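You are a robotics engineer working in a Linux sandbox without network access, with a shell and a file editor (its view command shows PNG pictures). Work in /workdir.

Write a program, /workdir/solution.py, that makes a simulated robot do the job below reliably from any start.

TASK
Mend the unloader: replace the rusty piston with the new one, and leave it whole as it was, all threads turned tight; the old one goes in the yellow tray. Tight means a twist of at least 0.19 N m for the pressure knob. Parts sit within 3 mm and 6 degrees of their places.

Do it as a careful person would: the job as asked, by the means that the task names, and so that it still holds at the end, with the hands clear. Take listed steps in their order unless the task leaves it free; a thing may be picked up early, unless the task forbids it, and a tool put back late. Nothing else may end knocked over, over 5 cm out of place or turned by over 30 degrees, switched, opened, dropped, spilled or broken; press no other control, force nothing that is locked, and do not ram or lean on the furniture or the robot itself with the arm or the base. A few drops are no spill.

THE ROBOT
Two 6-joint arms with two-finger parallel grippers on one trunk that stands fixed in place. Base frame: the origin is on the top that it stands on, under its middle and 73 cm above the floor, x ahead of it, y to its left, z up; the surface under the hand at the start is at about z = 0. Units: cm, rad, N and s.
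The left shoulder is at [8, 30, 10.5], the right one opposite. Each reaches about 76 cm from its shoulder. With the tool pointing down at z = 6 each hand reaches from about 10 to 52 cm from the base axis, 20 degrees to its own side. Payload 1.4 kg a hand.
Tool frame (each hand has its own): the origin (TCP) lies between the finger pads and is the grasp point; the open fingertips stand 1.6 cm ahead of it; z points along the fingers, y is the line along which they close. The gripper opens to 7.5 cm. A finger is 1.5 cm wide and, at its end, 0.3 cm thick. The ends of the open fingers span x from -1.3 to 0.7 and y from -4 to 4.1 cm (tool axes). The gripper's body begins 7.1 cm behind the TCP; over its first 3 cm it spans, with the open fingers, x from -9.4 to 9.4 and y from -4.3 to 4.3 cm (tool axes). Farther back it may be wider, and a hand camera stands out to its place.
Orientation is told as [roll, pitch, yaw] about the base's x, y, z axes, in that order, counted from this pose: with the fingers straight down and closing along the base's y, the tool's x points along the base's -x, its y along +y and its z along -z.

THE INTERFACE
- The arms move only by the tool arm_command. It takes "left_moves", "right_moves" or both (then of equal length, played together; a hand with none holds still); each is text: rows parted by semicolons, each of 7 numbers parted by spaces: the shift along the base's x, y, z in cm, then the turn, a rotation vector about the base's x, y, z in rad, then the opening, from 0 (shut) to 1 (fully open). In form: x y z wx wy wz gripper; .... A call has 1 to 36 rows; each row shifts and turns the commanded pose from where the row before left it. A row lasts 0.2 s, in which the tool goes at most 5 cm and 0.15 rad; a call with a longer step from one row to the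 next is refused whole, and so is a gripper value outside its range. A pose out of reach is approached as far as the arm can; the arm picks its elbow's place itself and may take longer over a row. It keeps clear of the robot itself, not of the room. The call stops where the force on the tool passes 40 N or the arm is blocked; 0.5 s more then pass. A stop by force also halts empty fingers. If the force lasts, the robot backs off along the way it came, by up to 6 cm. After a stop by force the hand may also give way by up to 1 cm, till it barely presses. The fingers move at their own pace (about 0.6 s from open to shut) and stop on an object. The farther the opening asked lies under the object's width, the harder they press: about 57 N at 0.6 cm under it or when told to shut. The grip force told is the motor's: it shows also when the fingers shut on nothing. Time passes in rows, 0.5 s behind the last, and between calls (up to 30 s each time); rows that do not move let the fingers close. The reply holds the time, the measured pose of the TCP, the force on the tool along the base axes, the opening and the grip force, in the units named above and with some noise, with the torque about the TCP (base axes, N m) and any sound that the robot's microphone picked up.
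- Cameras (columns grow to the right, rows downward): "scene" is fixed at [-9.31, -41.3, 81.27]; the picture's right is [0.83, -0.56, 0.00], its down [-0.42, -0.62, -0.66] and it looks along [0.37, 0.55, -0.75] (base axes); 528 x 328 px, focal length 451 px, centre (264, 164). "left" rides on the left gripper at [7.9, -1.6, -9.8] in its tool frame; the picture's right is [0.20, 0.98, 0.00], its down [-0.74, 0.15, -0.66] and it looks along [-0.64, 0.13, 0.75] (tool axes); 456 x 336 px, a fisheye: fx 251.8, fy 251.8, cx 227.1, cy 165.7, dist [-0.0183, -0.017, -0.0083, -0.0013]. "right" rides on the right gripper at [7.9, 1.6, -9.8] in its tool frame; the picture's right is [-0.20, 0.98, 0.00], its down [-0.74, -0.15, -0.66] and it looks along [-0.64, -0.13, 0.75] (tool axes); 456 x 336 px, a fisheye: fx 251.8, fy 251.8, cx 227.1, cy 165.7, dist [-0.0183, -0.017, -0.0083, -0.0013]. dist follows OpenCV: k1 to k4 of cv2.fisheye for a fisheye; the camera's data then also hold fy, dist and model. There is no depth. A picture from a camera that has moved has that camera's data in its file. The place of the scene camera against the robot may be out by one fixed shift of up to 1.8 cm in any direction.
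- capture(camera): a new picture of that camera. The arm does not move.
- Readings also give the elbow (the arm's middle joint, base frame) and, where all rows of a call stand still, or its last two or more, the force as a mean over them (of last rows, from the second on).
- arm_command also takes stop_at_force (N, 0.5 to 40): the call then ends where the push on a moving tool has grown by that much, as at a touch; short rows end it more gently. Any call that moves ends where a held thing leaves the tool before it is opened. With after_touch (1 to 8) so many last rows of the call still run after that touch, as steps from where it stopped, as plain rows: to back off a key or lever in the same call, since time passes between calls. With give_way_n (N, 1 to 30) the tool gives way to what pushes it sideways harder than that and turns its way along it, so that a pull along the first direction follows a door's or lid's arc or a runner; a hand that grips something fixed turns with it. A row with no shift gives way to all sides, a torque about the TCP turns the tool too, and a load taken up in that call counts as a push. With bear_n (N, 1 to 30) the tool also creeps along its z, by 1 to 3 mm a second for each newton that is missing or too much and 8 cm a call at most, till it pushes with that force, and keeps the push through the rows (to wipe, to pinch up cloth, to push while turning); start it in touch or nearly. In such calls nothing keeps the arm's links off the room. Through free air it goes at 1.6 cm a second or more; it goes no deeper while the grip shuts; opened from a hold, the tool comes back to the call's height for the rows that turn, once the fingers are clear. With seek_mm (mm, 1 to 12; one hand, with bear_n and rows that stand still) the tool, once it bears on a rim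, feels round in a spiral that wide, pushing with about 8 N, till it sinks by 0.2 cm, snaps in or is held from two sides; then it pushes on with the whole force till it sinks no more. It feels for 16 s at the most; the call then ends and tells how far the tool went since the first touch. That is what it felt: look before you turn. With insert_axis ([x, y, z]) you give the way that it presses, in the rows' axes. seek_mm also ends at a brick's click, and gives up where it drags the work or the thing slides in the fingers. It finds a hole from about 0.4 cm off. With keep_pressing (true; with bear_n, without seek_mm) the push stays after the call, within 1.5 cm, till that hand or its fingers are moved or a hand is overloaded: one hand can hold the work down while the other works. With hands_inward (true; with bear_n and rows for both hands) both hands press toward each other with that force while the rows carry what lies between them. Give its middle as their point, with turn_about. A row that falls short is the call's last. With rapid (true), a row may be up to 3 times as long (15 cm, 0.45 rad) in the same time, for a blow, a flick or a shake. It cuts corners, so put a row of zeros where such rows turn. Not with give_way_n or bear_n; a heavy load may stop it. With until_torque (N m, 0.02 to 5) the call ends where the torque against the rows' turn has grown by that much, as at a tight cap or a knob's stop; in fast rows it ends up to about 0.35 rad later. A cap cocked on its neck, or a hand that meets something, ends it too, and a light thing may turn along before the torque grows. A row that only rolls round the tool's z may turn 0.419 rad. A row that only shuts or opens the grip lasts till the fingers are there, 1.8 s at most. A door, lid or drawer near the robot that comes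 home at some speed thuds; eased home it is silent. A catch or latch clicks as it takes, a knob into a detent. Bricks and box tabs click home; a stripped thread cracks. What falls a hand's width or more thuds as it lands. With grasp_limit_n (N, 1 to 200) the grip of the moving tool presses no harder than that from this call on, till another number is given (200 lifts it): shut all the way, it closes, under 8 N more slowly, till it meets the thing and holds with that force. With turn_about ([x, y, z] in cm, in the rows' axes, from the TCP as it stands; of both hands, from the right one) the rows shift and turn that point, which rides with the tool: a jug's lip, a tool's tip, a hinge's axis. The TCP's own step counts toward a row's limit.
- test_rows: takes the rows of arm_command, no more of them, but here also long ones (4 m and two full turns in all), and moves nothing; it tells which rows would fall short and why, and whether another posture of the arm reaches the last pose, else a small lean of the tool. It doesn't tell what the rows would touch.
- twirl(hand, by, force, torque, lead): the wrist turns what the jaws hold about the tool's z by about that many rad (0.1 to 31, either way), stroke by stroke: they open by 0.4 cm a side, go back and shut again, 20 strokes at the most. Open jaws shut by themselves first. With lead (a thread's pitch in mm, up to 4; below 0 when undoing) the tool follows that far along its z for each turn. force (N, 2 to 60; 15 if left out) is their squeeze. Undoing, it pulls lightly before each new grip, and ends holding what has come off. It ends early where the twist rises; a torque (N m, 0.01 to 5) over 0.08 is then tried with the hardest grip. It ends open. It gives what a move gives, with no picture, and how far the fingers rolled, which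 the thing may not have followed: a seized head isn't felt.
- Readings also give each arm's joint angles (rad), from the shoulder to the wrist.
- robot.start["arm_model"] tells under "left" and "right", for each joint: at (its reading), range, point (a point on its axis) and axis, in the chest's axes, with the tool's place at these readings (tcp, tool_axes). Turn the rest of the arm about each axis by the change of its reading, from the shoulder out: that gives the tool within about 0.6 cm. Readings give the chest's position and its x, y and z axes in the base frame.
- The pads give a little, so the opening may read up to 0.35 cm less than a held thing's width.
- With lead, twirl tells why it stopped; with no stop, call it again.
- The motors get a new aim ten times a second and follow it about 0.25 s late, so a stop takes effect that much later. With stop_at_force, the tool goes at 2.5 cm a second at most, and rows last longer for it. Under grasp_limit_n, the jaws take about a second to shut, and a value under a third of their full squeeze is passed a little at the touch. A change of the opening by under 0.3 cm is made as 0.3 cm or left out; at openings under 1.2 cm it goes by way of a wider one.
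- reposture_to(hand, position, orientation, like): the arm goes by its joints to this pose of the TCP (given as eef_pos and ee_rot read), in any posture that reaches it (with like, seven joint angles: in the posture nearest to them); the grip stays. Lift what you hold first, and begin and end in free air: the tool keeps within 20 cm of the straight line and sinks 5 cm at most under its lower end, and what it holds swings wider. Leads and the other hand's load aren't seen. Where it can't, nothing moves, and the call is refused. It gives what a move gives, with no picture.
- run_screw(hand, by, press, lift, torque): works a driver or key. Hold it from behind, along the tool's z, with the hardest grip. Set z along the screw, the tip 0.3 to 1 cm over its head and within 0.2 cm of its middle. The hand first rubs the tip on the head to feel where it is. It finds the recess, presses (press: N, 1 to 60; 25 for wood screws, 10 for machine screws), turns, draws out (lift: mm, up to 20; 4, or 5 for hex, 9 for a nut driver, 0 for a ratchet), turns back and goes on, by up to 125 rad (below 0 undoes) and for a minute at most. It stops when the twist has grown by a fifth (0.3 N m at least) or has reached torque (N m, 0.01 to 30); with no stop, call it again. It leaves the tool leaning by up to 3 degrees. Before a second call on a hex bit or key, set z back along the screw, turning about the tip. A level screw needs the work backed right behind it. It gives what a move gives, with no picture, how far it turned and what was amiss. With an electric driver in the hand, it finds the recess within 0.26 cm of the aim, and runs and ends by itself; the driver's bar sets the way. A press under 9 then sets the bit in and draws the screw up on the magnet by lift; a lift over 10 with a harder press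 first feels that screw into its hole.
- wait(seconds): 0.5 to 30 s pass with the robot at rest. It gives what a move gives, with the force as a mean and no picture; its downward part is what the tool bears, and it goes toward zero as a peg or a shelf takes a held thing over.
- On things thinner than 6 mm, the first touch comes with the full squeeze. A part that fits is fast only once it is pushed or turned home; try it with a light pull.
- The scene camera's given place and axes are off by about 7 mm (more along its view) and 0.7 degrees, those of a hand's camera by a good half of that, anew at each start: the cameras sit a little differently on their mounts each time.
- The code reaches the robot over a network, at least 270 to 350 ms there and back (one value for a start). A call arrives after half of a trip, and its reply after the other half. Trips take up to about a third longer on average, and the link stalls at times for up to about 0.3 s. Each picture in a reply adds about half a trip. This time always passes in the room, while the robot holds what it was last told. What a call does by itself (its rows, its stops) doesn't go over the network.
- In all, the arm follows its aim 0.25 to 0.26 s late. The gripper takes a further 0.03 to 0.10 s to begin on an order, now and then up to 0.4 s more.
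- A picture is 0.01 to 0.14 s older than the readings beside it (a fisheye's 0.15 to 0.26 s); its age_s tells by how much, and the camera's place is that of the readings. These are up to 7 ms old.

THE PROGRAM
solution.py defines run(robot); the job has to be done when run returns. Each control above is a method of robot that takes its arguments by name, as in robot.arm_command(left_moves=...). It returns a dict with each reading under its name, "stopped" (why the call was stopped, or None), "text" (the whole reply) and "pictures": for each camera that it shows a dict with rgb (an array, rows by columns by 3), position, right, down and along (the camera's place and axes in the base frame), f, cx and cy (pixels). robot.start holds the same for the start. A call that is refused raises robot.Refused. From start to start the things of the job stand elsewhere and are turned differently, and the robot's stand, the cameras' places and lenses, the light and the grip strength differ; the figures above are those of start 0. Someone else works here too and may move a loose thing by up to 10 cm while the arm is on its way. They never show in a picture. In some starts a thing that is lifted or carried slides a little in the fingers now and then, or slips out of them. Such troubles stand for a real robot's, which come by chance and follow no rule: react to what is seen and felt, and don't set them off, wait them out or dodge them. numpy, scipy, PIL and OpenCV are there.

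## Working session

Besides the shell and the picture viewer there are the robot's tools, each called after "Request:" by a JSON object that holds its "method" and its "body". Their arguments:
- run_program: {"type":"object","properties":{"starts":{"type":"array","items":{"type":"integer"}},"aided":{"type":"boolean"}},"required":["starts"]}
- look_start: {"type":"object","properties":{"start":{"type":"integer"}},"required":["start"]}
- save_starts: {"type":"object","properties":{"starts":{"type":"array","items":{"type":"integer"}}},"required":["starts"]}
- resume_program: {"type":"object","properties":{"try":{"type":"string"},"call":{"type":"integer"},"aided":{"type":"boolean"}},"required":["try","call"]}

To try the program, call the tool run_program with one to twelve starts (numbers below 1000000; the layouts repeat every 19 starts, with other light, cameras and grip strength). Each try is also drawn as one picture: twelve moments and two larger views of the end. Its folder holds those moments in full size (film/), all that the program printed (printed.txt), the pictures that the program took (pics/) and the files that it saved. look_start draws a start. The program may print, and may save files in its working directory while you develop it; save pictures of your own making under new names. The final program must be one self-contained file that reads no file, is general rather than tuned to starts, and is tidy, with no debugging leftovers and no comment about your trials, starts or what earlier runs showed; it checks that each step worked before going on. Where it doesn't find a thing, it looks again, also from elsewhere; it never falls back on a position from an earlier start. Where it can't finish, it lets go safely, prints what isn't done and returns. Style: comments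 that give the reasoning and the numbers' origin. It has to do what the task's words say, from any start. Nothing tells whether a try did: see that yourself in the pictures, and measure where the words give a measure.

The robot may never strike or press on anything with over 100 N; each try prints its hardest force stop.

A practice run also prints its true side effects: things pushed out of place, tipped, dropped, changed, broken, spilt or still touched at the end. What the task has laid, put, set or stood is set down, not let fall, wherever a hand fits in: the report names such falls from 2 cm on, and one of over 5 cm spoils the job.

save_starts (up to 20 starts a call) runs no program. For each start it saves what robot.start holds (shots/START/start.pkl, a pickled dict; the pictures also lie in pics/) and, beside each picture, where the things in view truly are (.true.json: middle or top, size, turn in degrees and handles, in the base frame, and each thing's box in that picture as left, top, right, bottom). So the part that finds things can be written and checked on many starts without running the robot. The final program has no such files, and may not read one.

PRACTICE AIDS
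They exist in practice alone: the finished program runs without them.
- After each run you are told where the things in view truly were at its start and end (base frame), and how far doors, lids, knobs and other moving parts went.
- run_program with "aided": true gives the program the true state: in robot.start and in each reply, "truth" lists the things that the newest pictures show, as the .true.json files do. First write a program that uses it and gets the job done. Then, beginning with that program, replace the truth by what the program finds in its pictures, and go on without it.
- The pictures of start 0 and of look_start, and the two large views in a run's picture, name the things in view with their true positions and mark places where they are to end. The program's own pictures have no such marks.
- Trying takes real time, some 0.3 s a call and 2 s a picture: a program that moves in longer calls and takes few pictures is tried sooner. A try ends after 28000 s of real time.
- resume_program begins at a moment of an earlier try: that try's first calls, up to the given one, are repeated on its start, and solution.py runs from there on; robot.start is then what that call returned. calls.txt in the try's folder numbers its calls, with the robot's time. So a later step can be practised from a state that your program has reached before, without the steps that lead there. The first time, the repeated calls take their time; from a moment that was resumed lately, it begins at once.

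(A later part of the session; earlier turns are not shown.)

```bash
cd /workdir && cat src/30_find.py src/40_arm.py
```

```text
# ------------------------------------------------------------------------ finding things

DISC_TOP = KNOB_SEAT + DISC_HEIGHT


def plate_outline(valve, eye):
    """The dark foot plate's edge and its four bright washers."""
    outlines = []
    for across, along in ((0, 1), (1, 0)):
        for side in (1, -1):
            outward = side * valve.axes[:, across]
            # The far edge shows by its top, the near one by its bottom.
            z = PLATE_TOP if (eye - valve.foot) @ outward < PLATE_HALF[across] else 0.0
            points = (at(valve.foot, z) + PLATE_HALF[across] * outward
                      + span(PLATE_HALF[along] - 0.3, 0.36)[:, None] * valve.axes[:, along])
            outlines.append(outline_of(
                points, squared_to_sight(points, valve.axes[:, along], outward, eye), DARK))
    for corner in grid([1, -1], [1, -1], [1]):
        centre = valve.foot + valve.axes @ (corner * WASHER_AT)
        outlines.append(circle_outline(centre, UP, WASHER_RADIUS, BRIGHT, eye, 8))
    return joined(outlines)


def visible(view, outline, solids):
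    return kept(outline, view.sees(outline.points, solids))


def is_red(redness, greenness, brightness):
    """The knob's red, as against the orange of the tray's shaded wall."""
    return (redness > 0.55 * brightness + 0.2) & (greenness < -redness)


def red_discs(view):
    """Places of red spots on black that are as large as the disc of a screwed-on knob would be there."""
    red = is_red(*view.layers[[RED, GREEN, BRIGHT]])
    _, _, stats, centres = cv2.connectedComponentsWithStats(red.astype(np.uint8))
    discs, ring = [], heading(np.arange(16) * np.pi / 8)
    for area, centre in zip(stats[1:, cv2.CC_STAT_AREA], centres[1:]):
        top = view.on_level(centre, DISC_TOP)
        expected = cv2.contourArea(np.float32(view.project(top + DISC_RADIUS * ring))) + 1
        if area > 15 and 0.55 < area / expected < 1.9 and np.median(view.value(BRIGHT, top + 1.7 * ring)) < 0.7:
            discs.append(top)
    return discs


def find_valve(view, knob):
    """The valve with its knob on, anywhere within the arms' reach, or None.

    It is a red disc over brass ports on a dark plate. The leaflet's printed valves are flat,
    so their ports and plates are not where a sight line expects them.
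    """
    best, best_score = None, 0.55
    shifts = grid(span(1.6, 0.2), span(1.6, 0.2))  # a camera that is 6 degrees off sees the plate 1 cm off
    for top, yaw in product(red_discs(view), span(np.pi / 2, 0.035)):
        valve, solids = Valve(at(top, 0.0), yaw), [knob.placed(at(top, KNOB_SEAT))]
        outline = visible(view, plate_outline(valve, view.eye), valve.solids() + solids)
        outline = kept(outline, outline.layers == DARK)
        if not (8 < top[0] < 50 and abs(top[1]) < 30) or len(outline.points) < 25:
            continue
        scores = contrast(view, outline, view.project(outline.points + shifts[:, None]), view.edges(outline)[1], 1.5)
        ports = valve.foot + shifts[np.argmax(scores)] + grid([-0.5, 0.5], span(3.6, 0.6), [2.0]) @ valve.axes.T
        ports = ports[view.sees(ports, solids)]
        brass = view.value(YELLOW, ports) > 0.4 * view.value(BRIGHT, ports)
        if scores.max() > best_score and brass.sum() > 0.5 * len(brass):
            best, best_score = valve, scores.max()
    return best


def move_camera(view, pivot, shift, spin):
    """Move the camera so that a thing that seemed shifted and turned about a pivot no longer does."""
    view.eye = pivot + spin.T @ (view.eye - pivot - shift)
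    view.axes = spin.T @ view.axes


def anchor_on_knob(view, valve, solids):
    """Correct a camera that is still some cm and degrees off. True if the disc was seen."""
    top = at(valve.foot, DISC_TOP)
    discs = [disc for disc in red_discs(view) if apart(disc, top) < 6]
    if not discs:
        return False
    move_camera(view, top, min(discs, key=lambda disc: apart(disc, top)) - top, np.eye(3))
    outline = visible(view, plate_outline(valve, view.eye), solids)
    if len(outline.points) < 30:
        return False
    # The robot's data allow 6 degrees (0.1 rad); the valve's yaw is only rough so far.
    spins = np.array([turn(vector) for vector in grid(span(0.12, 0.015), span(0.12, 0.015), span(0.16, 0.02))])
    rows = view.project((outline.points - top) @ spins.transpose(0, 2, 1) + top)
    scores = contrast(view, outline, rows, view.edges(outline)[1], 2.0)
    move_camera(view, top, np.zeros(3), spins[np.argmax(scores)])
    return True


def sight_valve(view, valve, solids, sigma, with_disc=False):
    """Correct the view's camera on the valve. Gives the last fit's information, or None."""
    pivot = at(valve.foot, NECK_TOP)
    outline = visible(view, plate_outline(valve, view.eye), solids)
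    if len(outline.points) < 30:
        return None
    if with_disc:
        disc = circle_outline(at(valve.foot, DISC_TOP), UP, DISC_RADIUS, RED, view.eye, 36)
        outline = joined([outline, visible(view, disc, ())])
    fit = fit_outline(view, outline, pivot, np.repeat(sigma, 3), reaches=(5, 4, 3, 2, 2))
    if fit.share < 0.65:
        return None
    move_camera(view, pivot, fit.shift, fit.turn)
    return fit.information


def part_outline(part, solid, eye, step=0.22):
    """The silhouette of a part, and the marks on its top if that faces the camera."""
    across = np.cross(solid.axis, np.cross(eye - solid.foot, solid.axis))
    facing = unit(across)
    outlines = []
    for radius, low, high in solid.sections:
        for end in (low, high):
            rim = circle_outline(solid.foot + end * solid.axis, solid.axis, radius, part.layer,
                                 eye, 2 * round(np.pi * radius / step))
            # Out of the cylinder is away from its middle, also where a rim is seen edge-on.
            away = rim.points - solid.foot - (low + high) / 2 * solid.axis
            outlines.append(rim._replace(outward=rim.outward * np.sign((rim.outward * away).sum(1))[:, None]))
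        cosine = radius / max(length(across), radius)
        for side in (1, -1):
            spoke = cosine * facing + side * np.sqrt(1 - cosine ** 2) * np.cross(solid.axis, facing)
            heights = np.arange(low + step / 2, high, step)[:, None]
            outlines.append(outline_of(solid.foot + heights * solid.axis + radius * spoke, spoke, part.layer))
    outline = joined(outlines)
    outlines = [kept(outline, ~solid.crosses(eye, outline.points + 0.04 * outline.outward, beyond=True))]
    for radius, height, layer in part.marks:
        centre = solid.foot + height * solid.axis
        mark = circle_outline(centre, solid.axis, radius, layer, eye, 2 * round(np.pi * radius / step))
        proud = mark.points + 0.02 * (unit(mark.points - centre) + (1 if height else -1) * solid.axis)
        outlines.append(kept(mark, ~solid.crosses(eye, proud)))
    return joined(outlines)


def fit_part(view, part, solid, sigma, axes=np.eye(3), solids=(), reaches=(4, 3, 2, 2)):
    """The part moved onto its edges in the picture."""
    fit = fit_outline(view, visible(view, part_outline(part, solid, view.eye), solids),
                      solid.middle, sigma, axes, reaches)
    return part.about(solid.middle + fit.shift, fit.turn @ solid.axis)


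# ----------------------------------------------------------------------------- the arms

NEAR_FOOT = 20.0  # nearer to its foot an arm may be in its own hand's way

# Where the hand's tip is (the TCP, or the foot of the part that it holds), how far the
# hand is turned from pointing away from its shoulder, and its tilt as a rotation vector.
Pose = namedtuple("Pose", "point spin tilt", defaults=[np.zeros(3)])
# A camera pose that the valve gave, how well it is known, and the joint angles read with it.
Sighting = namedtuple("Sighting", "eye axes whitening angles")


class Arm:
    """One arm: its model, the model's calibration, and its moves in true coordinates."""

    def __init__(self, robot, side):
        self.robot, self.side = robot, side
        model = robot.start["arm_model"][side]
        chest = np.array(robot.start["chest position"])
        self.joints = [n for n, (low, high) in enumerate(model["range"]) if high > low]
        self.home, self.limits, points, axes = (
            np.array(model[key], float)[self.joints] for key in ("at", "range", "point", "axis"))
        self.pivots, self.hinges = points + chest, unit(axes)
        self.home_tool = (model["tcp"] + chest,
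                          Rotation.from_matrix(np.transpose(model["tool_axes"])).as_matrix())
        self.base = self.pivots[0]

        self.offsets, self.shift = np.zeros(6), np.zeros(3)  # the errors of the readings
        self.sightings = []
        self.empty()
        self.take_readings(robot.start)
        self.aim = self.read  # the commanded pose, in the readings' terms
        self.trim = np.zeros(6)  # how far it has to lie off the wanted pose, for sag and friction
        self.grip = self.opening

        picture, (position, axes) = robot.start["pictures"][side], self.read
        self.told_mount = ((picture["position"] - position) @ axes, axes.T @ picture_axes(picture))
        self.mount, self.first_view = self.told_mount, View(picture)

    # --- model

    def forward(self, angles):
        """The tool's position and axes at these joint angles, and the Jacobian."""
        spin, shift, hinges, pivots = np.eye(3), np.zeros(3), [], []
        for hinge, pivot, angle in zip(self.hinges, self.pivots, angles - self.home):
            hinges.append(spin @ hinge)
            pivots.append(spin @ pivot + shift)
            spin = spin @ turn(hinge * angle)
            shift = pivots[-1] - spin @ pivot
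        position = spin @ self.home_tool[0] + shift
        jacobian = np.hstack([np.cross(hinges, position - pivots), hinges]).T
        return position, spin @ self.home_tool[1], jacobian

    def inverse(self, position, axes):
        """The joint angles for a tool pose, and whether they reach it."""
        angles = self.home.copy()
        for joint, angle in ((0, self.bearing(position)), (5, self.spin_of(position, axes))):
            angles[joint] += angle * np.sign(self.hinges[joint][2])
        for _ in range(25):
            now, now_axes, jacobian = self.forward(angles)
            error = np.r_[position - now, turn_of(axes @ now_axes.T)]
            if length(error[:3]) < 1e-3 and length(error[3:]) < 1e-4:
                return angles, True
            step = np.linalg.lstsq(jacobian, error, rcond=None)[0]
            angles += step * min(1, 0.5 / abs(step).max())
        return angles, False

    def bearing(self, point):
        return np.arctan2(point[1] - self.base[1], point[0] - self.base[0])

    def spin_of(self, point, axes):
        ahead = -axes[:, 0] + np.cross(axes[:, 1], UP)
        return wrapped(np.arctan2(ahead[1], ahead[0]) - self.bearing(point))

    def tool(self, read=None):
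        """The tool's true position and axes, now or at an earlier reading."""
        position, axes, _ = self.forward(self.inverse(*(read or self.read))[0] + self.offsets)
        return position + self.shift, axes

    def as_read(self, position, axes):
        """What the readings show when the tool truly is at this pose."""
        return self.forward(self.inverse(position - self.shift, axes)[0] - self.offsets)[:2]

    def calibrate(self, valve):
        """Find the joint offsets and the shift that explain all sightings of the valve."""
        pivot = at(valve.foot, NECK_TOP)
        # The wrist's joints carry the error of several degrees that the robot's data tell of.
        # The first joint also takes up the error in the valve's yaw.
        sigma = np.r_[np.radians([3.0, 0.5, 0.5, 4.0, 2.5, 2.5]), 4.0, 4.0, 4.0]

        def misses(scaled):
            errors, rows = scaled * sigma, [scaled]
            for sighting in self.sightings:
                position, axes, _ = self.forward(sighting.angles + errors[:6])
                spin = axes @ self.mount[1] @ sighting.axes.T
                seems = position + errors[6:] + axes @ self.mount[0] + spin @ (pivot - sighting.eye)
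                rows.append(sighting.whitening @ np.r_[seems - pivot, turn_of(spin)])
            return np.concatenate(rows)

        result = least_squares(misses, np.r_[self.offsets, self.shift] / sigma, loss="soft_l1", f_scale=2.0)
        self.offsets, self.shift = np.split(result.x * sigma, [6])

    def note_sighting(self, view, information):
        # Play in the joints leaves about 0.6 mm and 0.15 degrees that no offset explains.
        spread = np.linalg.inv(information + 1e-3 * np.eye(6)) + np.diag(np.repeat([0.06, 0.003], 3) ** 2)
        whitening = np.linalg.cholesky(np.linalg.inv(spread)).T
        self.sightings.append(Sighting(view.eye, view.axes, whitening, self.inverse(*self.read)[0]))

    # --- poses of the tip

    def empty(self):
        self.load, self.pitch, self.tip = None, 0.0, np.zeros(3)

    def hold(self, part, load):
        """Note the Solid in the fingers (tool axes).

        Poses now tell where its underside is, and count as untilted at the pitch for setting it down.
        """
        self.load, self.pitch = load, landing(part, load)[0]
        self.tip = load.middle + load.extent(downward(self.pitch)) * downward(self.pitch)

    def tool_at(self, pose):
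        axes = (turn(pose.tilt) @ turn((self.bearing(pose.point) + pose.spin) * UP)
                @ TOOL_DOWN @ turn(-self.pitch * Y))
        return pose.point - axes @ self.tip, axes

    def pose(self):
        position, axes = self.tool()
        point, axes = position + axes @ self.tip, axes @ turn(self.pitch * Y)
        tilt = unit(np.cross(axes[:, 2], UP)) * np.arccos(np.clip(-axes[2, 2], -1, 1))
        return Pose(point, self.spin_of(point, turn(-tilt) @ axes), tilt)

    def slack(self, pose):
        """How far the joints stay from their limits at a pose (below 0: out of reach)."""
        position, axes = self.tool_at(pose)
        angles, reached = self.inverse(position - self.shift, axes)
        angles -= self.offsets
        return min((angles - self.limits[:, 0]).min(), (self.limits[:, 1] - angles).min()) if reached else -0.15

    def leaned(self, pose, most):
        """The pose with the outward lean that it needs to be reached, or None beyond the most.

        The wrist cannot point the fingers straight down high above the bench or far out.
        """
        lean = 0.0
        while lean <= most:
            tried = pose._replace(tilt=pose.tilt + lean * np.cross(heading(self.bearing(pose.point)), UP))
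            lacking = 0.035 - self.slack(tried)
            if lacking <= 0:
                return tried
            lean += np.clip(0.7 * lacking, 0.008, 0.1)
        return None

    def path(self, start, end, step=2.5, lean=0.8, angle=0.13):
        """Poses, one for each row, along a line that bends only round the arm's foot; None if out of reach."""
        swing = end.spin + self.bearing(end.point) - start.spin - self.bearing(start.point)
        count = int(np.ceil(max(length(end.point - start.point) / step, 1,
                                np.hypot(swing, length(end.tilt - start.tilt)) / angle)))
        poses = []
        least = min(apart(start.point, self.base), apart(end.point, self.base), NEAR_FOOT)
        for share in np.arange(1, count + 1) / count:
            point, spin, tilt = (a + share * (b - a) for a, b in zip(start, end))
            point += max(least - apart(point, self.base), 0.0) * heading(self.bearing(point))
            poses.append(self.leaned(Pose(point, spin, tilt), lean))
            if poses[-1] is None:
                return None
        return poses

    def skin(self, pose, opening=None):
        """Points on the hand and on what it holds, at a pose."""
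        points = hand_points(self.opening if opening is None else opening)
        if self.load is not None:
            points = np.vstack([points, self.load.skin()])
        position, axes = self.tool_at(pose)
        return position + points @ axes.T

    def held(self):
        """The Solid in the fingers, in the base frame."""
        return self.load.from_axes(*self.tool())

    # --- commands

    def take_readings(self, reply):
        def reading(name):
            return np.array(reply[f"{self.side}_{name}"], float)

        self.read = reading("eef_pos"), Rotation.from_euler("xyz", reading("ee_rot")).as_matrix() @ TOOL_DOWN
        self.opening, self.twist = float(reading("opening")), reading("wrist_torque")[2]

    def moves(self, rows):
        return {f"{self.side}_moves": ";".join(
            " ".join(f"{number:.5f}" for number in [*row, self.grip / FULL_OPENING]) for row in rows)}

    def row_to(self, pose):
        """The shift and turn that take the command to a pose, and the command then."""
        position, axes = self.as_read(*self.tool_at(pose))
        aim = position + self.trim[:3], turn(self.trim[3:]) @ axes
        return np.r_[aim[0] - self.aim[0], turn_of(aim[1] @ self.aim[1].T)], aim

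    def permits(self, pose):
        """Whether the arm is out of its own hand's way at a pose; the robot knows."""
        return (apart(pose.point, self.base) > NEAR_FOOT or "no clear posture" not in
                self.robot.test_rows(**self.moves([self.row_to(pose)[0]]))["text"])

    def send(self, rows, **options):
        """Play rows of shifts and turns. False if they were stopped or fell short."""
        for first in range(0, len(rows), 36):
            reply = self.robot.arm_command(**self.moves(rows[first:first + 36]), **options)
            self.take_readings(reply)
            whole = not reply["stopped"] and "out of reach" not in reply["text"]
            if not whole:
                self.aim = self.read  # the robot has done the same
            if self.load is not None and (self.opening < 0.5 or "left the tool" in reply["text"]):
                place = self.held().middle
                self.empty()
                raise Lost(place)
            if not whole:
                return False
        return True

    def follow(self, poses, **options):
        """Move through the poses, a row for each unless that would be too long."""
        rows, longest = [], np.array([4.5, 0.4 if options.get("rapid") else 0.145])
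        for pose in poses:
            step, self.aim = self.row_to(pose)
            count = 1 + int(max(length(step.reshape(2, 3)) / longest))
            rows += [step / count] * count
        return self.send(rows, **options)

    def error(self, pose):
        """The shift and the turn that the hand lacks to a pose."""
        now, (position, axes) = self.tool(), self.tool_at(pose)
        return np.r_[position - now[0], turn_of(axes @ now[1].T)]

    def settle(self, pose, within, tries=5):
        """Trim the command until the tip is so near the pose; sticking joints need some tries."""
        for _ in range(tries):
            miss = self.pose().point - pose.point
            error = self.error(pose)
            if length(miss[:2]) < within and abs(miss[2]) < 1.3 * within and length(error[3:]) < 0.015:
                return
            unexplained = error - self.row_to(pose)[0]
            self.trim = np.clip(self.trim + unexplained, *np.outer([-1, 1], np.repeat([1.5, 0.06], 3)))
            self.follow([pose])

    def set_grip(self, opening, expected=None):
        self.grip = opening
        for _ in range(2):  # the fingers are sometimes late
            self.send([np.zeros(6)])
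            if abs(self.opening - (expected or opening)) < 0.22:
                return True
        return False

    def look(self):
        picture = self.robot.capture(camera=self.side)["pictures"][self.side]
        # A picture tells the tool's latest pose through the camera's place.
        axes = picture_axes(picture) @ self.told_mount[1].T
        self.read = picture["position"] - axes @ self.told_mount[0], axes
        return self.placed(View(picture, self.mount, self.opening), self.tool())

    def view_from(self, pose):
        """A View that serves to tell what the camera would see from a pose."""
        view = self.placed(copy(self.first_view), self.tool_at(pose))
        view.opening = FULL_OPENING
        return view

    def placed(self, view, tool):
        view.mount = self.mount
        view.eye, view.axes = tool[0] + tool[1] @ self.mount[0], tool[1] @ self.mount[1]
        return view
```

```bash
cd /workdir && cat src/50_bench.py src/55_plan.py
```

```text
# ---------------------------------------------------------------------------- the bench

LEAFLET_SLOPE = 0.42  # how far its face leans back for each cm of height, at the least
OWN_HALF_WIDTH = 25.0  # the tape lines lie so far from the valve; beyond them is other work
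NEIGHBOUR_HEIGHT, NEIGHBOUR_LEAFLETS = 7.5, 18.0  # its tallest thing; its leaflets' x from the valve
TRUNK = ((6.0, 0.0, 10.0), (3.5, 10.0, 90.0))
ARM_FEET, ARM_FOOT, ARM_PLATE_HALF = grid([6.0], [30.0, -30.0]), ((4.0, 0.0, 12.0),), (3.7, 10.2)

PLAIN = 1.45  # so many times a part's least contrast is more than anything else on the bench has
IN_VALVE = 0.35  # the contrast from which a part counts as seen in the valve

Tray = namedtuple("Tray", "centre yaw")
Edge = namedtuple("Edge", "point normal")  # the leaflet's foot; the normal points into it


def box_distance(points, centre, yaw, half, top):
    local = (points - at(centre, 0.0)) @ turn(yaw * UP)
    out = np.concatenate([abs(local[..., :2]) - half, local[..., 2:] - top], -1)
    return length(np.maximum(out, 0)) + np.minimum(out.max(-1), 0)


class Bench:
    """What stands on the bench, as far as it has been seen."""

    def __init__(self, valve, parts):
        self.valve, self.parts, self.tray = valve, parts, None
        # Until it is seen, the leaflet counts as standing as near as leaves room to work.
        self.leaflet = Edge(valve.foot + 7.0 * X, X)
        self.origin = np.zeros(3)  # the robot's, among things that are placed by the valve

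    def solids(self, without=None):
        return self.valve.solids() + [part.solid for part in self.parts
                                      if part.solid is not None and part is not without]

    def columns(self):
        """The robot's trunk and the feet of its arms."""
        return [Solid(TRUNK, self.origin, UP)] + [Solid(ARM_FOOT, self.origin + foot, UP) for foot in ARM_FEET]

    def room(self, places):
        """How far places lie inside this job's part of the bench."""
        level = places * [1, 1, 0]
        gaps = [box_distance(level, self.origin + foot, 0.0, ARM_PLATE_HALF, 9.0) for foot in ARM_FEET]
        return np.min(gaps + [(self.leaflet.point - places) @ self.leaflet.normal, places[..., 0] - 2.0,
                              OWN_HALF_WIDTH + 2.0 - abs(places[..., 1] - self.valve.foot[1]),
                              self.columns()[0].distance(level + 5 * UP)], 0)

    def to_tray(self, points):
        if self.tray is None:
            return np.full(points.shape[:-1], np.inf)
        return box_distance(points, *self.tray, TRAY_HALF, TRAY_RIM)

    def to_tray_wall(self, points):
        """The wall slopes in by about 0.6 cm."""
        return np.maximum(abs(self.to_tray(points - 20 * UP) + 0.3) - 0.3, points[..., 2] - TRAY_RIM)

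    def to_plate(self, points):
        return box_distance(points, self.valve.foot, self.valve.yaw, PLATE_HALF, 1.0)

    def floor(self, places):
        """The points on which things stand at these places."""
        level = places * [1, 1, 0]
        return level + np.where(self.to_tray(level) < 0, TRAY_FLOOR, 0.0)[..., None] * UP

    def clearance(self, points, without=None):
        """The least distance from the points to anything but the bench top."""
        inside = OWN_HALF_WIDTH + 1.0 - abs(points[:, 1] - self.valve.foot[1])
        leaflet = LEAFLET_SLOPE * points[:, 2] + np.where(
            inside > 0, (self.leaflet.point - points) @ self.leaflet.normal,
            self.valve.foot[0] + NEIGHBOUR_LEAFLETS - points[:, 0])
        neighbours = np.maximum(inside, points[:, 2] - NEIGHBOUR_HEIGHT)
        gaps = [solid.distance(points) for solid in self.solids(without) + self.columns()]
        return np.min(gaps + [0.9 * leaflet, neighbours, self.to_tray_wall(points), self.to_plate(points)])

    def places(self, step):
        """A grid over this job's part of the bench."""
        places = self.valve.foot + grid(span(36.0, step), span(OWN_HALF_WIDTH, step))
        return places[self.room(places) > 0]

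    def colour(self, view):
        """Scale the view's layers to the bench top, where enough of it shows."""
        places = self.places(1.5)
        places = places[(self.to_tray(places) > 1) & (self.to_plate(places) > 1)]
        balance(view, places[view.sees(places, self.solids())])
        return view


def balance(view, places):
    if len(places) > 20:
        columns, rows = view.project(places).astype(int).T
        view.set_colours(np.median(view.rgb[rows, columns], 0))


def find_leaflet(views, bench):
    """The straight line beyond the valve where grey bench turns into white paper, or None."""
    best, best_score = None, 12.0
    for yaw in span(0.24, 0.03):
        normal = heading(yaw)
        feet = bench.valve.foot + np.arange(5.0, 28.0, 0.2)[:, None] * X
        points = feet[:, None] + span(15.0, 1.0)[:, None] * np.cross(UP, normal)
        scores = np.zeros(len(feet))
        for view in views:
            before, beyond = (view.value(BRIGHT, points + gap * normal) for gap in (-0.6, 0.5))
            paper = (before < 1.35) & (view.value(YELLOW, points + 0.5 * normal) < 0.45 * beyond)
            scores += (np.clip((beyond - before) / 0.4, -1, 1) * paper * view.sees(points)).sum(1)
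        if scores.max() > best_score:
            best, best_score = Edge(feet[np.argmax(scores)], normal), scores.max()
    return best


def find_tray(views, bench):
    """The rectangle of the tray's size that covers the most yellow and the least bare bench."""
    step = 0.4
    xs, ys = np.arange(0.0, 60.0, step), bench.valve.foot[1] + span(OWN_HALF_WIDTH + 6, step)
    # At half its height the tray's near and far side overhang its outline alike.
    points = grid(xs, ys, [TRAY_RIM / 2]).reshape(len(xs), len(ys), 3)
    votes = np.zeros(points.shape[:2])
    for view in views:
        bright, yellowness, redness = (view.value(layer, points) for layer in (BRIGHT, YELLOW, RED))
        yellow = (yellowness > 0.55 * bright) & (bright > 0.4) & (view.value(GREEN, points) > 0)
        bare = (abs(yellowness) + abs(redness) < 0.2) & (abs(bright - 1) < 0.35)
        votes += (1.0 * yellow - bare) * view.sees(points, bench.solids()) * (bench.room(points) > -3)
    votes = np.clip(votes, -1, 1).astype(np.float32)
    # The tape lines and the valve's brass cannot fill a third of the rectangle.
    best, best_score = None, 0.35
    window = grid(span(9.2, step), span(9.2, step))
    for yaw in np.arange(0, np.pi, 0.07):
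        shape = box_distance(window, np.zeros(3), yaw, np.add(TRAY_HALF, 0.3), 1.0) < 0
        shape = shape.reshape(round(np.sqrt(len(window))), -1) / shape.sum()
        scores = cv2.filter2D(votes, -1, shape, borderType=cv2.BORDER_CONSTANT)
        if scores.max() > best_score:
            best, best_score = Tray(at(points.reshape(-1, 3)[np.argmax(scores)], 0.0), yaw), scores.max()
    if best is not None and bench.tray is not None:
        # Where only a part of it shows, the known place is the better one as long as it fits.
        if votes[box_distance(points, *bench.tray, np.add(TRAY_HALF, 0.3), 9.0) < 0].mean() > best_score - 0.05:
            return bench.tray
    return best


def free_pixels(view, bench, part, solids):
    """A mask of the pixels that show neither the hand nor another known thing."""
    columns, rows = (np.arange(1.0, size, 3.0) for size in view.size)
    places = view.on_level(grid(columns, rows)[:, :2], 0.0)
    free = (view.sees(places, bench.solids(without=part) + bench.columns() + list(solids), margin=0.4)
            & (bench.room(places) > 0.4) & (bench.to_plate(places) > 0.4))
    free = cv2.resize(np.float32(free.reshape(len(columns), -1).T), tuple(view.size),
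                      interpolation=cv2.INTER_NEAREST)
    if part.layer == STEEL:  # any edge counts for steel, so those of tray, tape and brass must go
        yellow = np.uint8(view.layers[YELLOW] > 0.4 * view.layers[BRIGHT] + 0.1)
        free *= 1 - cv2.dilate(cv2.erode(yellow, np.ones((2, 2))), np.ones((7, 7)))
    return free


def colours_agree(view, part, solid):
    """Whether a match has the part's tint, and a red disc at its near end just if the part has one there."""
    inside = (solid.skin() + solid.middle) / 2
    tint = np.median(view.value(BLUE, inside) / (view.value(BRIGHT, inside) + 0.02))
    if abs(np.clip(tint, -0.7, 0.7) - part.tint) > 0.35:
        return False
    side = np.sign((view.eye - solid.middle) @ solid.axis)
    end = solid.middle + side * part.height / 2 * solid.axis
    shows = side * unit(view.eye - end) @ solid.axis > 0.25 and view.sees(end[None])[0]
    if not shows or RED not in [layer for _, _, layer in part.marks]:
        return True
    return is_red(*(view.value(layer, end) for layer in (RED, GREEN, BRIGHT))) == (side > 0)


def resting(part, tilt, yaw, place):
    """The part as it stands or lies on a point, with its middle over it."""
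    solid = part.about(place, np.cos(tilt) * UP + np.sin(tilt) * heading(yaw))
    return part.placed(solid.foot + solid.extent(-UP) * UP, solid.axis)


def matches(view, part, bench, near, radius, attitudes, free):
    """The part's best contrast and Solid for each attitude and each tile of the bench round a place."""
    tiles = near + grid(*[3.0 * span(np.ceil(radius / 3.0 - 0.5), 1.0)] * 2)
    for tile in bench.floor(tiles[(apart(tiles, near) < radius + 1.0) & (bench.room(tiles) > -1.0)]):
        pixel = length(tile - view.eye) / view.focal[0]  # its width in cm there
        if pixel > 0.14 or not view.sees(tile + grid([-1, 1], [-1, 1], [0.0, part.height])).any():
            continue
        shifts = grid(*[span(1.5, 1.8 * pixel)] * 2)
        for tilt, yaw in attitudes:
            solid = resting(part, tilt, yaw, tile)
            outline = part_outline(part, solid, view.eye, step=0.3)
            pixels, normals = view.edges(outline)
            # Within a tile each point moves in the picture along a nearly straight line.
            slopes = np.array([view.project(outline.points + way / 2) - view.project(outline.points - way / 2)
                               for way in (X, Y)])
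            scores = contrast(view, outline, pixels + np.tensordot(shifts[:, :2], slopes, 1), normals, 1.3, free)
            if scores.max() > 0.6 * part.sure:
                yield scores.max(), part.placed(solid.foot + shifts[np.argmax(scores)], solid.axis)


def find_part(view, part, bench, near, radius, fallen=True, likely=UP, solids=()):
    """The part on the bench within a radius of a place: its contrast and its Solid (or None).

    With fallen it may also lie or stand on its head; any but the likely axis has to fit better.
    """
    free = free_pixels(view, bench, part, solids)
    best = part.sure, None
    for tilt in (0.0, *part.tilts)[:None if fallen else 1]:
        yaws = np.arange(28) * np.pi / 14 if tilt % np.pi else [0.0]
        found = sorted(matches(view, part, bench, near, radius, [(tilt, yaw) for yaw in yaws], free),
                       key=lambda match: -match[0])
        for solid in islice((solid for _, solid in found if colours_agree(view, part, solid)), 5):
            yaw_doubt = 0.15 if tilt % np.pi else 1e-3
            solid = fit_part(view, part, solid, [0.3, 0.3, 0.15, 1e-3, 1e-3, yaw_doubt], reaches=(3, 2, 2))
            outline = part_outline(part, solid, view.eye)
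            pixels, normals = view.edges(outline)
            score = contrast(view, outline, pixels[None], normals, 1.3, free)[0]
            score *= 1.0 if solid.axis @ likely > 0.95 else 0.9 if tilt < np.pi else 0.8
            if score > best[0]:
                best = score, solid
    return best


def find_in_valve(view, part, bench):
    """The part where it sits in the valve, or on top of what is in there: its contrast and Solid."""
    solids, foot = bench.solids(without=part), bench.valve.foot
    best = 0.0, None
    for z in np.arange(part.seat - 0.8, part.clear + 0.3, 0.2):
        solid = part.placed(at(foot, z))
        outline = part_outline(part, solid, view.eye)
        outline = kept(outline, view.sees(outline.points, solids, margin=-0.1))
        if len(outline.points) < 15:
            continue
        play = np.clip(0.3 * (z - part.seat), 0.08, 0.6)  # the higher it is, the less it is guided
        outline, shift = shifted_onto_edges(view, outline, grid(*[span(play, 0.08)] * 2), 1.3)
        pixels, normals = view.edges(outline)
        score = contrast(view, outline, pixels[None], normals, 1.3)[0] * (1 - 0.3 * length(shift))
        if score > best[0]:
            best = score, part.placed(solid.foot + shift)
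    return best


def find_load(view, part, solid, tool_axes):
    """A held part as the picture shows it. It stays square to the pads, but may have slid down."""
    def fitted(start, doubt):
        fit = fit_part(view, part, start, [0.2, 0.03, doubt, 0.003, 0.01, 0.003], tool_axes, reaches=(5, 3, 2, 1.5))
        return sharpness(view, visible(view, part_outline(part, fit, view.eye), ())), fit

    # Along the sight line a shift hardly shows, so the search runs along the way down only.
    outline = visible(view, part_outline(part, solid, view.eye), ())
    if len(outline.points) < 10:
        return solid
    _, shift = shifted_onto_edges(view, outline, span(1.6, 0.08)[:, None] * UP, 1.3)
    firm, slid = fitted(solid, 0.1), fitted(part.placed(solid.foot + shift, solid.axis), 0.2)
    return slid[1] if slid[0] > 1.1 * firm[0] else firm[1]


def sharpness(view, outline):
    """How strong the edges are that lie right on an outline."""
    pixels, normals = view.edges(outline)
    offsets, strength = strongest_edges(view, outline.layers, pixels, normals, 2)
    return np.mean(np.tanh(np.maximum(strength, 0) / 0.1) / (1 + (offsets / 0.7) ** 2))


# ----------------------------------------------------------------------------- planning

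TRANSIT = 7.0  # nothing travels lower, since the knob (6 cm) may have been moved into the way
SPINS = span(1.8, 0.15)  # the wrist rolls 2.06 either way
LEANS = (0.3, 0.5, 0.7, -0.3, -0.5, -0.7)  # beyond these the gripper's body is lower than the fingers

# The way that the hand points, its pitch, and how far it is open before it shuts.
Grasp = namedtuple("Grasp", "arm yaw pitch opening")


def raised(arm, pose, height):
    """The pose moved up or down till the lowest point of hand and load is at a height."""
    return pose._replace(point=pose.point + (height - arm.skin(pose)[:, 2].min()) * UP)


def route(bench, arm, goal):
    """Up, across and down to the goal, as low as is clear of everything; or None."""
    here, opening = arm.pose(), max(arm.opening, arm.grip)
    lowest = max(raised(arm, pose, TRANSIT).point[2] for pose in (here, goal))
    for margin in (1.2, 0.3):
        for height in np.arange(max(lowest, min(here.point[2], goal.point[2])), 24.0, 1.0):
            up, over = (pose._replace(point=at(pose.point, max(height, pose.point[2]))) for pose in (here, goal))
            probes = arm.path(up, over, step=1.0)
            if probes is None:
                break
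            skins = (arm.skin(pose, opening) for pose in probes[1:] or probes)
            if all(skin[:, 2].min() > TRANSIT - 0.5 and bench.clearance(skin) > margin for skin in skins):
                legs = [arm.path(here, up, step=1.5), arm.path(up, over), arm.path(over, goal, step=1.5)]
                # A row of standstill at each corner keeps the lagging arm from cutting it.
                return None if None in legs else [pose for leg in legs for pose in leg + leg[-1:]]
    return None


def merit(bench, arm, pose, part, opening, rise=1.0):
    """How good a pose is for taking or leaving a part; None if the hand does not reach it,
    does not fit there or cannot rise from it."""
    above = arm.leaned(pose._replace(point=pose.point + rise * UP), 0.25) if arm.slack(pose) > 0.03 else None
    if above is None:
        return None
    position, axes = arm.tool_at(pose)
    # The camera's line of sight to the fingers must be free as well.
    sight = np.linspace(0.45, 1.0, 8)[:, None] * arm.mount[0]
    in_valve = apart(pose.point, bench.valve.foot) < 1.0
    points = [hand_points(opening), sight] + ([] if in_valve or arm.load is None else [arm.load.skin()])
    gap = bench.clearance(position + np.vstack(points) @ axes.T, without=part)
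    if in_valve:
        gap = min(gap, 0.2)  # the fingertips come that near its neck at any spin
    elif gap < 0.4:
        return None
    return (min(gap, 2.0) - 12 * length(above.tilt - pose.tilt) - length(pose.tilt)
            - 0.15 * abs(pose.spin - arm.pose().spin) - 0.1 * abs(pose.spin))


def ranked(bench, arm, poses, part, opening, rise=1.0):
    """The numbers of the poses that will do, the best first."""
    merits = {n: merit(bench, arm, pose, part, opening, rise) for n, pose in enumerate(poses) if pose is not None}
    for n in sorted((n for n in merits if merits[n] is not None), key=lambda n: -merits[n]):
        if arm.permits(poses[n]):
            yield n


def grasp_pose(grasp, part, solid):
    """The empty hand's pose round a part on the bench; None if the fingers cannot get low enough."""
    yaw = grasp.yaw
    if abs(solid.axis[2]) < 0.99:  # the fingers close across its axis
        yaw += wrapped(np.arctan2(solid.axis[1], solid.axis[0]) - yaw, np.pi)
    tilt = -grasp.pitch * heading(yaw + np.pi / 2)
    point = solid.foot + part.hold * UP
    if solid.tilt > 0.1 or grasp.pitch:
        pinch, floor = solid.foot + part.pinch * solid.axis, solid.middle[2] - solid.extent(-UP)
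        point = pinch + 0.6 * turn(tilt) @ UP
        point[2] = max(point[2], floor + least_height(grasp.pitch))
        if point[2] - finger_depth(grasp.pitch) > pinch[2] - 0.35:
            return None
    return Pose(point, wrapped(yaw - grasp.arm.bearing(point)), tilt)


def best_grasp(bench, arm, part, solid, pitches):
    """An arm's best grasp at one of the pitches, or None. On a fallen part a lean has to right it."""
    bare = copy(arm)
    bare.empty()
    yaws = arm.bearing(solid.middle) + SPINS
    if abs(solid.axis[2]) < 0.99:
        yaws = np.arctan2(solid.axis[1], solid.axis[0]) + np.array([0.0, np.pi])
    for opening in (part.opening, part.opening - 1.4):
        grasps, poses = [], []
        for yaw, pitch in product(yaws, pitches):
            grasp = Grasp(arm, yaw, pitch, opening)
            pose = grasp_pose(grasp, part, solid)
            if pose is not None and (not pitch or landing(part, solid.in_axes(*bare.tool_at(pose)))[1]
                                     < max(solid.tilt - 0.3, 0.1)):
                grasps.append(grasp)
                poses.append(pose)
        for n in ranked(bench, bare, poses, part, opening):
            return grasps[n]
    return None


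def plan_grasp(bench, arms, part, solid, direct=False):
    """The grasp that best helps to get a part upright into the first of the arms, or None.

    A standing part is taken from above: by that arm, or by the other to pass it on; beyond
    their reach, with a lean. A fallen one is taken with a lean towards its top, so that the
    opposite lean stands it up; failing that from above, to lay it down turned. With direct,
    only the first of these ways counts.
    """
    if solid.tilt < 0.1:
        ways = [(arms[0], [0.0])] if direct else [(arm, pitches) for pitches in ([0.0], LEANS) for arm in arms]
    else:
        ways = [(arm, pitches) for pitches in (LEANS, [0.0])[:2 - direct] for arm in arms]
    return next(filter(None, (best_grasp(bench, arm, part, solid, pitches) for arm, pitches in ways)), None)


def landed(arm, part, pose):
    """The Solid that the load will be when it has been let go at a pose."""
    solid = arm.load.from_axes(*arm.tool_at(pose))
    return resting(part, landing(part, arm.load)[1], np.arctan2(solid.axis[1], solid.axis[0]), pose.point)


def parking_pose(bench, arm, part, arms):
    """Where to set the load down: clear of all else, near the valve, and fit for the next grasp."""
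    spots = bench.places(1.5)
    gaps = [bench.room(spots) - 4.5, bench.to_tray(spots) - 3.0, bench.to_plate(spots) - 3.5,
            apart(spots, bench.valve.foot) - 8.0]
    gap = np.min(gaps + [apart(spots, other.solid.middle) - 5.0 for other in bench.parts if other.solid], 0)
    # An arm works best from 20 to 38 cm from its foot.
    strain = sum(np.maximum(abs(apart(spots, user.base) - 29.0) - 9.0, 0) for user in {arm, arms[0]})
    order = np.argsort(0.2 * apart(spots, bench.valve.foot) + 0.25 * strain - np.minimum(gap, 2.5))
    for spot in spots[order[gap[order] > 0]][:80]:
        poses = [Pose(spot, spin) for spin in SPINS]
        for n in ranked(bench, arm, poses, part, part.opening):
            solid = landed(arm, part, poses[n])
            if plan_grasp(bench, arms, part, solid, direct=True):
                return poses[n]
            if abs(solid.axis[2]) > 0.99:  # another spin would leave it just the same
                break
    return None


def tray_pose(bench, arm, part):
    """Where to set the load down in the tray, as near its middle as the arm reaches; or None."""
    offsets = grid(span(2.0, 1.0), span(3.5, 1.75), [TRAY_FLOOR]) @ turn(bench.tray.yaw * UP).T
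    for lean, offset in product((0.0, 0.3), offsets[np.argsort(length(offsets))]):
        poses = [arm.leaned(Pose(bench.tray.centre + offset, spin), lean) for spin in SPINS]
        for n in ranked(bench, arm, poses, part, part.opening):
            return poses[n]
    return None


def viewpoints(bench, arms, places):
    """Poses from which a hand's camera looks over the bench: arm, pose and which places show well."""
    for arm, place, spin in product(arms, bench.places(6.0), (0.0, 1.3, -1.3)):
        pose = arm.leaned(Pose(at(place, 12.0), spin), 0.6) if NEAR_FOOT < apart(place, arm.base) < 50 else None
        if pose is not None and bench.clearance(arm.skin(pose, FULL_OPENING)) > 1.5:
            view = arm.view_from(pose)
            # At 28 cm a pixel is 1.1 mm, a tenth of the piston's stem.
            yield arm, pose, view.sees(places + UP, bench.solids(), 1.0) & (length(places - view.eye) < 28)
```

```bash
cd /workdir && cat harness.py build.py anom.py ed.py ds.py
```

```text
# ======================= practice harness (never part of the final file) =======================
import pickle as _pk, contextlib as _cl, traceback as _tb, time as _tm, json as _js
np.set_printoptions(suppress=True,precision=2,linewidth=200)
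_NAMES={'knob':'pressure knob','spring':'blue spring','guide':'piston guide','rusty piston':'rusty piston','new piston':'new piston'}
class _H: log=[]; truth={}; seen={}; job=None; t=0; valve=None; views=[]; n=0
class _Proxy:
    def __init__(s,r,replay=None):
        s.r=r; s.Refused=getattr(r,'Refused',Exception); s.replay=replay or []; s.start=s.replay.pop(0)[2] if replay else r.start
        _H.log.append(('start',{},s.start)); s.note(s.start)
    def note(s,o):
        if o.get('truth') is not None and o.get('pictures'):
            _H.seen={t['name']:t for t in o['truth'] if not(t['name']=='leaflet' and abs(t['centre'][1])>25)}; _H.truth.update(_H.seen)
            if _H.valve is None and 'pressure knob' in _H.seen: _H.valve=at(_H.seen['pressure knob']['centre'],0)
    def __getattr__(s,name):
        def call(**kw):
            o=s.replay.pop(0)[2] if s.replay else getattr(s.r,name)(**kw)
            _H.n+=1; _H.log.append((name,kw,o)); s.note(o); _H.t=o.get('time',_H.t)
            if name=='arm_command':
                k='left' if 'left_moves' in kw else 'right'; rows=kw[k+'_moves'].split(';')
                a=_H.job and [a for a in _H.job.arms if a.side==k][0]
                extra=[x for x in o if 'out of reach' in x or 'sound' in x or 'heard' in x or 'microphone' in x]
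                print(f'   #{_H.n} t{o["time"]} {k[0]} n{len(rows)} {o[k+"_eef_pos"]} {o[k+"_ee_rot"]} F{o[k+"_force"]} Tz{o[k+"_wrist_torque"][2]} op{o[k+"_opening"]}',('!! '+str(o['stopped'])) if o['stopped'] else '',('!! '+str([(x,o[x]) for x in extra])) if extra else '')
            return o
        return call
def _to_world(p): return np.array(p,float)-_H.valve+_H.job.bench.valve.foot
def _true(part,seen=True):
    t=(_H.seen if seen else _H.truth).get(_NAMES[part.name])
    return None if t is None else (_to_world(t['centre']),t['tilt'])
_HH={'new piston':2.2,'rusty piston':2.2,'spring':1.6,'guide':1.05,'knob':3.}
def _mid(p,s): return s.foot+_HH[p.name]*s.axis
def _wrap(cls,name,after=None):
    f=getattr(cls,name)
    def g(*a,**k):
        nm=' '.join(getattr(x,'name',getattr(x,'side',x)) for x in a[1:] if isinstance(x,(Part,Arm,str)))
        if after is None: print(f'> {name} {nm} #{_H.n} t{_H.t}')
        r=f(*a,**k)
        if after: after(r,*a)
        return r
    setattr(cls,name,g)
def _after_look(v,job,*a):
    v.index=_H.n; arm=a[0] if a else None
    _H.views.append(dict(n=_H.n,eye=v.eye.copy(),axes=v.axes.copy(),mount=v.mount,opening=v.opening,side=arm and arm.side,tool=arm and arm.tool(),
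        load=arm and arm.load and (arm.load.sections,arm.load.foot,arm.load.axis),
        parts=[(p.name,p.place,p.solid and (p.solid.foot,p.solid.axis)) for p in job.parts],
        bench=job.bench and dict(valve=(job.bench.valve.foot,job.bench.valve.yaw),tray=job.bench.tray and tuple(job.bench.tray),leaflet=tuple(job.bench.leaflet))))
    if arm is not None and arm.load is not None and _H.valve is not None:
        p=[p for p in job.parts if p.place=='hand'][0]; t=_true(p)
        if t: print(f'  HELD {p.name} #{_H.n} true-believed (tool axes)',(t[0]-_mid(p,arm.held()))@arm.tool()[1],'tilt',t[1],'believed',round(np.degrees(arm.held().tilt),1))
def _after_valve(v,job,arm):
    d=_H.views[-1]; print('  VALVEFIX',v.eye-d['eye']); d['eye']=v.eye.copy(); d['tool']=arm.tool()
def _after_cal(r,job,arm): print('  CAL',arm.side,len(arm.sightings),'of',len(r),'dq',np.degrees(arm.offsets),'shift',arm.shift,'mount',arm.mount[0]-arm.told_mount[0])
def _after_survey(r,job):
    b=job.bench; print('  BENCH valve',b.valve.foot,round(b.valve.yaw,2),'main',job.main.side,'leaflet',b.leaflet.point,b.leaflet.normal,'tray',b.tray and (b.tray.centre,round(np.degrees(b.tray.yaw))))
    if _H.valve is not None:
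        L=_H.truth.get('leaflet'); T=_H.truth.get('scrap')
        if L: n=heading(np.radians(L['yaw']+90)); print('  LEAFLET err',round((b.leaflet.point-(_to_world(L['centre'])-9.65*n))@n,1),L['yaw']+90,round(np.degrees(np.arcsin(b.leaflet.normal[1]))))
        if T and b.tray: print('  TRAY err',(b.tray.centre-_to_world(T['top']))[:2],(np.degrees(b.tray.yaw)-T['yaw']+90)%180-90)
for _n in 'bring take_from_valve take_from_bench park scrap insert unscrew screw_on lower_in wiggle survey rest recover locate locate_tray withdraw'.split(): _wrap(Job,_n)
def _after_resight(r,job,view,part,*a):
    t=_true(part) if _H.valve is not None else None
    print('  PART',part.name,f'#{_H.n}',(t[0]-_mid(part,part.solid)) if t else '[0 0 0] unseen','tilt',t and t[1],'believed',round(np.degrees(part.solid.tilt)),'same' if r is True or r is np.True_ else 'CHANGED','at',part.solid.middle)
def _after_locate(r,job,part,*a):
    if r: _after_resight(True,job,None,part)
_wrap(Job,'resight',_after_resight); _wrap(Job,'locate',_after_locate)
_wrap(Job,'look',_after_look); _wrap(Job,'scene',_after_look); _wrap(Job,'look_at_valve',_after_valve); _wrap(Job,'calibrate',_after_cal); _wrap(Job,'survey',_after_survey)
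def _log(name,fmt):
    f=globals()[name]
    def g(*a,**k):
        r=f(*a,**k); m=fmt(r,*a,**k)
        if m: print('  '+m)
        return r
    globals()[name]=g
_log('plan_grasp',lambda r,b,arms,p,s,direct=False: None if direct else f'GRASP {p.name} '+('None' if r is None else f'{r.arm.side} spin {wrapped(r.yaw-r.arm.bearing(s.middle)):.2f} pitch {r.pitch} op {r.opening:.1f}'))
_log('parking_pose',lambda r,b,arm,p,arms: f'SPOT {p.name} {r and (r.point,round(r.spin,2))} pitch {arm.pitch:.2f}')
_log('find_load',lambda r,v,p,s,ax: length(r.middle-s.middle)>.33 and f'SLID {p.name} #{_H.n} {(r.middle-s.middle)@ax}')
_log('find_in_valve',lambda r,v,p,b: f'INVALVE {p.name} #{_H.n} {r[0]:.2f} {r[1] and r[1].foot-b.valve.foot}')
_log('find_part',lambda r,v,p,b,near,radius,**k: (r[1] is not None or 'fallen' not in k) and f'FOUND {p.name} #{_H.n} r{radius} {r[0]:.2f} {r[1] and (r[1].middle,round(np.degrees(r[1].tilt)))}')
# deliberate drops: drop=<part>:<goal>:<tilt>
_travel=Job.travel
import os as _os
_START=int(_os.getcwd().split('start')[-1]) if 'start' in _os.getcwd() else -1
for _m in list(MODE):
    if _m.startswith(f'{_START}:'): MODE+=['drop='+x for x in _m.split(':',1)[1].split(',')]
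def _t(job,arm,goal):
    _travel(job,arm,goal)
    for m in list(MODE):
        if m.startswith('drop=') and arm.load is not None:
            name,g,tilt=m[5:].split(':'); part,goal_=job.steps[0]
            if part.name.split()[0]==name and g==goal_:
                MODE.remove(m); print('  DROP',m); rng=np.random.default_rng(_H.n); pose=arm.pose()
                if float(tilt):
                    if g=='valve': pose=pose._replace(point=pose.point+7*unit(at(arm.base,0)-at(pose.point,0))); job.straight(arm,pose,2.5)
                    for _ in range(30):
                        yaw=rng.uniform(-1.6,1.6); p=Pose(at(pose.point,5 if g=='valve' else 4),yaw,-float(tilt)*rng.choice([-1,1])*heading(arm.bearing(pose.point)+yaw+np.pi/2))
                        if arm.slack(p)>.05 and job.bench.clearance(arm.skin(p,7))>.8 and route(job.bench,arm,p): _travel(job,arm,p); break
                place=arm.held().middle; arm.empty(); arm.set_grip(part.opening); raise Lost(place)
Job.travel=_t
_init=Job.__init__
def _i(s,r): _H.job=None; _init(s,r); _H.job=s
Job.__init__=_i
_run=run
def run(robot):
    replay=None
    for m in MODE:
        if m.startswith('replay='): f,n=m[7:].split(':'); replay=_pk.load(open(f'/workdir/{f}/log.pkl','rb'))['log'][:int(n)+1]
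    with open('out.txt','w',buffering=1) as h, _cl.redirect_stdout(h):
        t0=_tm.process_time()
        try: _run(_Proxy(robot,replay)); print('END')
        except Exception: print('CRASH',_tb.format_exc())
        finally:
            print('cpu',round(_tm.process_time()-t0),'t',_H.t,'calls',_H.n)
            _pk.dump(dict(log=_H.log,views=_H.views,valve=_H.valve),open('log.pkl','wb'))
    print([l.strip()[:150] for l in open('out.txt') if not l.startswith((' ','>'))][-3:])
import glob,sys
src=''.join(open(f).read() for f in sorted(glob.glob('/workdir/src/*.py')))
open('/workdir/sol.py','w').write(src)
if len(sys.argv)>1:
    if sys.argv[1]=='final': open('/workdir/solution.py','w').write(src)
    else: open('/workdir/solution.py','w').write(src+f'\nMODE={sys.argv[1:]!r}\n'+open('/workdir/harness.py').read())
import sys,re,glob,numpy as np
for d in sys.argv[1:]:
    step='';cnt={};last='';out=[];nw=0
    for l in open(d+'/out.txt'):
        l=l.rstrip()
        if l.startswith('> ') and l.split()[1] in('take_from_valve','take_from_bench','park','scrap','insert','recover'): step=l.replace('_from','')
        if l.startswith('> wiggle'): nw+=1
        m=re.search(r'\[([^\]]*)\]',l)
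        if l.startswith('  HELD'):
            v=np.array(m.group(1).split(),float); t=float(l.split('tilt')[1].split()[0])
            if abs(v).max()>.4 or abs(t-float(l.split()[-1]))>6: out.append(step[2:28]+' | '+l.replace('true-believed (tool axes)',''))
        if l.startswith('  PART'):
            v=np.array(m.group(1).split(),float)
            if 'CHANGED' in l or abs(v).max()>1.2 or ('unseen' not in l and abs(float(l.split('tilt')[1].split()[0])-float(l.split('believed')[1].split()[0]))>12): out.append(step[2:28]+' | '+l)
        if l.startswith('  VALVEFIX'):
            v=np.array(m.group(1).split(),float)
            if abs(v).max()>.3: out.append(step[2:28]+' | '+l)
        if l.startswith(('  SLID','  DROP','> recover','Stopped','CRASH')) or (l.startswith('  GRASP') and 'pitch 0.0' not in l): out.append(step[2:28]+' | '+l)
        if l.startswith('> insert') or l.startswith('> take') or l.startswith('> park'): cnt[l.split()[1][:4]]=cnt.get(l.split()[1][:4],0)+1
        if l.startswith('  INVALVE') and float(l.split('#')[1].split()[1])<.4: out.append(l)
        if l.startswith('cpu'): last=l
        if '!!' in l: out.append(step[2:28]+' | '+l[:22]+l[l.index('F['):][:150])
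        if l.startswith('  LEAFLET') and abs(float(l.split()[2]))>1: out.append(l)
        if l.startswith('  TRAY') and abs(np.array(m.group(1).split(),float)).max()>.9: out.append(l)
        if l.startswith('  CAL') and l.split()[2]!=l.split()[4]: out.append(l[:20])
    print(d,'wiggles',nw,cnt,last); print('\n'.join('   '+o for o in out)) if out else 0
def sub(name,*pairs):
    p='/workdir/src/'+name if not name.startswith('/') else name; s=open(p).read()
    for a,b in zip(pairs[::2],pairs[1::2]):
        assert s.count(a)==1,(s.count(a),a)
        s=s.replace(a,b)
    open(p,'w').write(s)
"""dataset of logged views"""
import pickle,glob,numpy as np,cv2
import sol
from sol import *
np.set_printoptions(suppress=True,precision=2,linewidth=200)
NAMES={'knob':'pressure knob','spring':'blue spring','guide':'piston guide','rusty piston':'rusty piston','new piston':'new piston'}
class S: pass
def steps(run):
    out=[]
    for l in open(run+'/out.txt'):
        if l.startswith('> '):
            w=l.split(); out.append((int(w[-2][1:]),' '.join(w[1:-2])))
    return out
def load(run):
    D=pickle.load(open(run+'/log.pkl','rb')); st=steps(run); out=[]
    lastb=[v['bench'] for v in D['views'] if v['bench']][-1]
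    for v in D['views']:
        name,kw,o=D['log'][v['n']]; s=S(); s.run=run; s.n=v['n']; s.side=v['side']; s.raw=v
        s.step=[x for n,x in st if n<v['n'] and x.split()[0] in('take','take_from_valve','take_from_bench','park','scrap','insert','survey','set_down','recover')][-1]
        s.pic=o['pictures'][v['side'] or 'scene']; s.tool=v['tool']; s.load=v['load'] and Solid(*v['load'])
        s.parts={p.name:p for p in make_parts()}
        for n,pl,so in v['parts']: s.parts[n].place=pl; s.parts[n].solid=so and s.parts[n].placed(*so)
        b=v['bench'] or lastb; s.bench=Bench(Valve(*b['valve']),list(s.parts.values())); s.bench.tray=b['tray'] and Tray(*b['tray']); s.bench.leaflet=Edge(*b['leaflet'])
        s.truth={}
        if D['valve'] is not None: s.bench.origin=s.bench.valve.foot-D['valve']
        if o.get('truth') is not None:
            off=s.bench.valve.foot-D['valve']
            for t in o['truth']:
                for k,n in NAMES.items():
                    if t['name']==n: s.truth[k]=(np.array(t['centre'])+off,t['tilt'],t)
        out.append(s)
    return out
def view(s):
    v=View(s.pic,s.raw['mount'],s.raw['opening'])
    if s.side: v.eye,v.axes=s.raw['eye'].copy(),s.raw['axes'].copy()
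    return s.bench.colour(v)
def held(s): p,a=s.tool; return Solid(s.load.sections,p+a@s.load.foot,a@s.load.axis)
def crop(v,P,half=40,scale=4,pts=(),gain=None,text=''):
    u=np.round(v.project(np.array(P,float))).astype(int); M=np.float32([[scale,0,-(u[0]-half)*scale+(scale-1)/2],[0,scale,-(u[1]-half)*scale+(scale-1)/2]])
    im=v.rgb if gain is None else v.rgb*gain
    im=np.ascontiguousarray(np.clip(cv2.warpAffine(im,M,(2*half*scale,)*2,flags=cv2.INTER_CUBIC),0,255).astype(np.uint8))
    for col,Q in zip([(0,255,0),(255,0,255),(0,255,255)],pts):
        for q in v.project(Q):
            x,y=(M@[q[0],q[1],1]).round().astype(int)
            if 0<=x<im.shape[1] and 0<=y<im.shape[0]: im[y,x]=col; im[y,min(x+1,im.shape[1]-1)]=col
    if text: cv2.putText(im,text,(2,12),0,.4,(255,255,0),1)
    return im
def show(ims,cols,f='v/a.png'):
    h=max(i.shape[0] for i in ims); w=max(i.shape[1] for i in ims); r=-(-len(ims)//cols); o=np.zeros((r*h,cols*w,3),np.uint8)
    for k,i in enumerate(ims): o[k//cols*h:k//cols*h+i.shape[0],k%cols*w:k%cols*w+i.shape[1]]=i
    cv2.imwrite(f,o[...,::-1])
def runs(*pats): return sorted([r for p in pats for r in glob.glob(f'runs/{p}_start*')],key=lambda r:(r.split('_')[0],int(r.split('start')[1])))
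```

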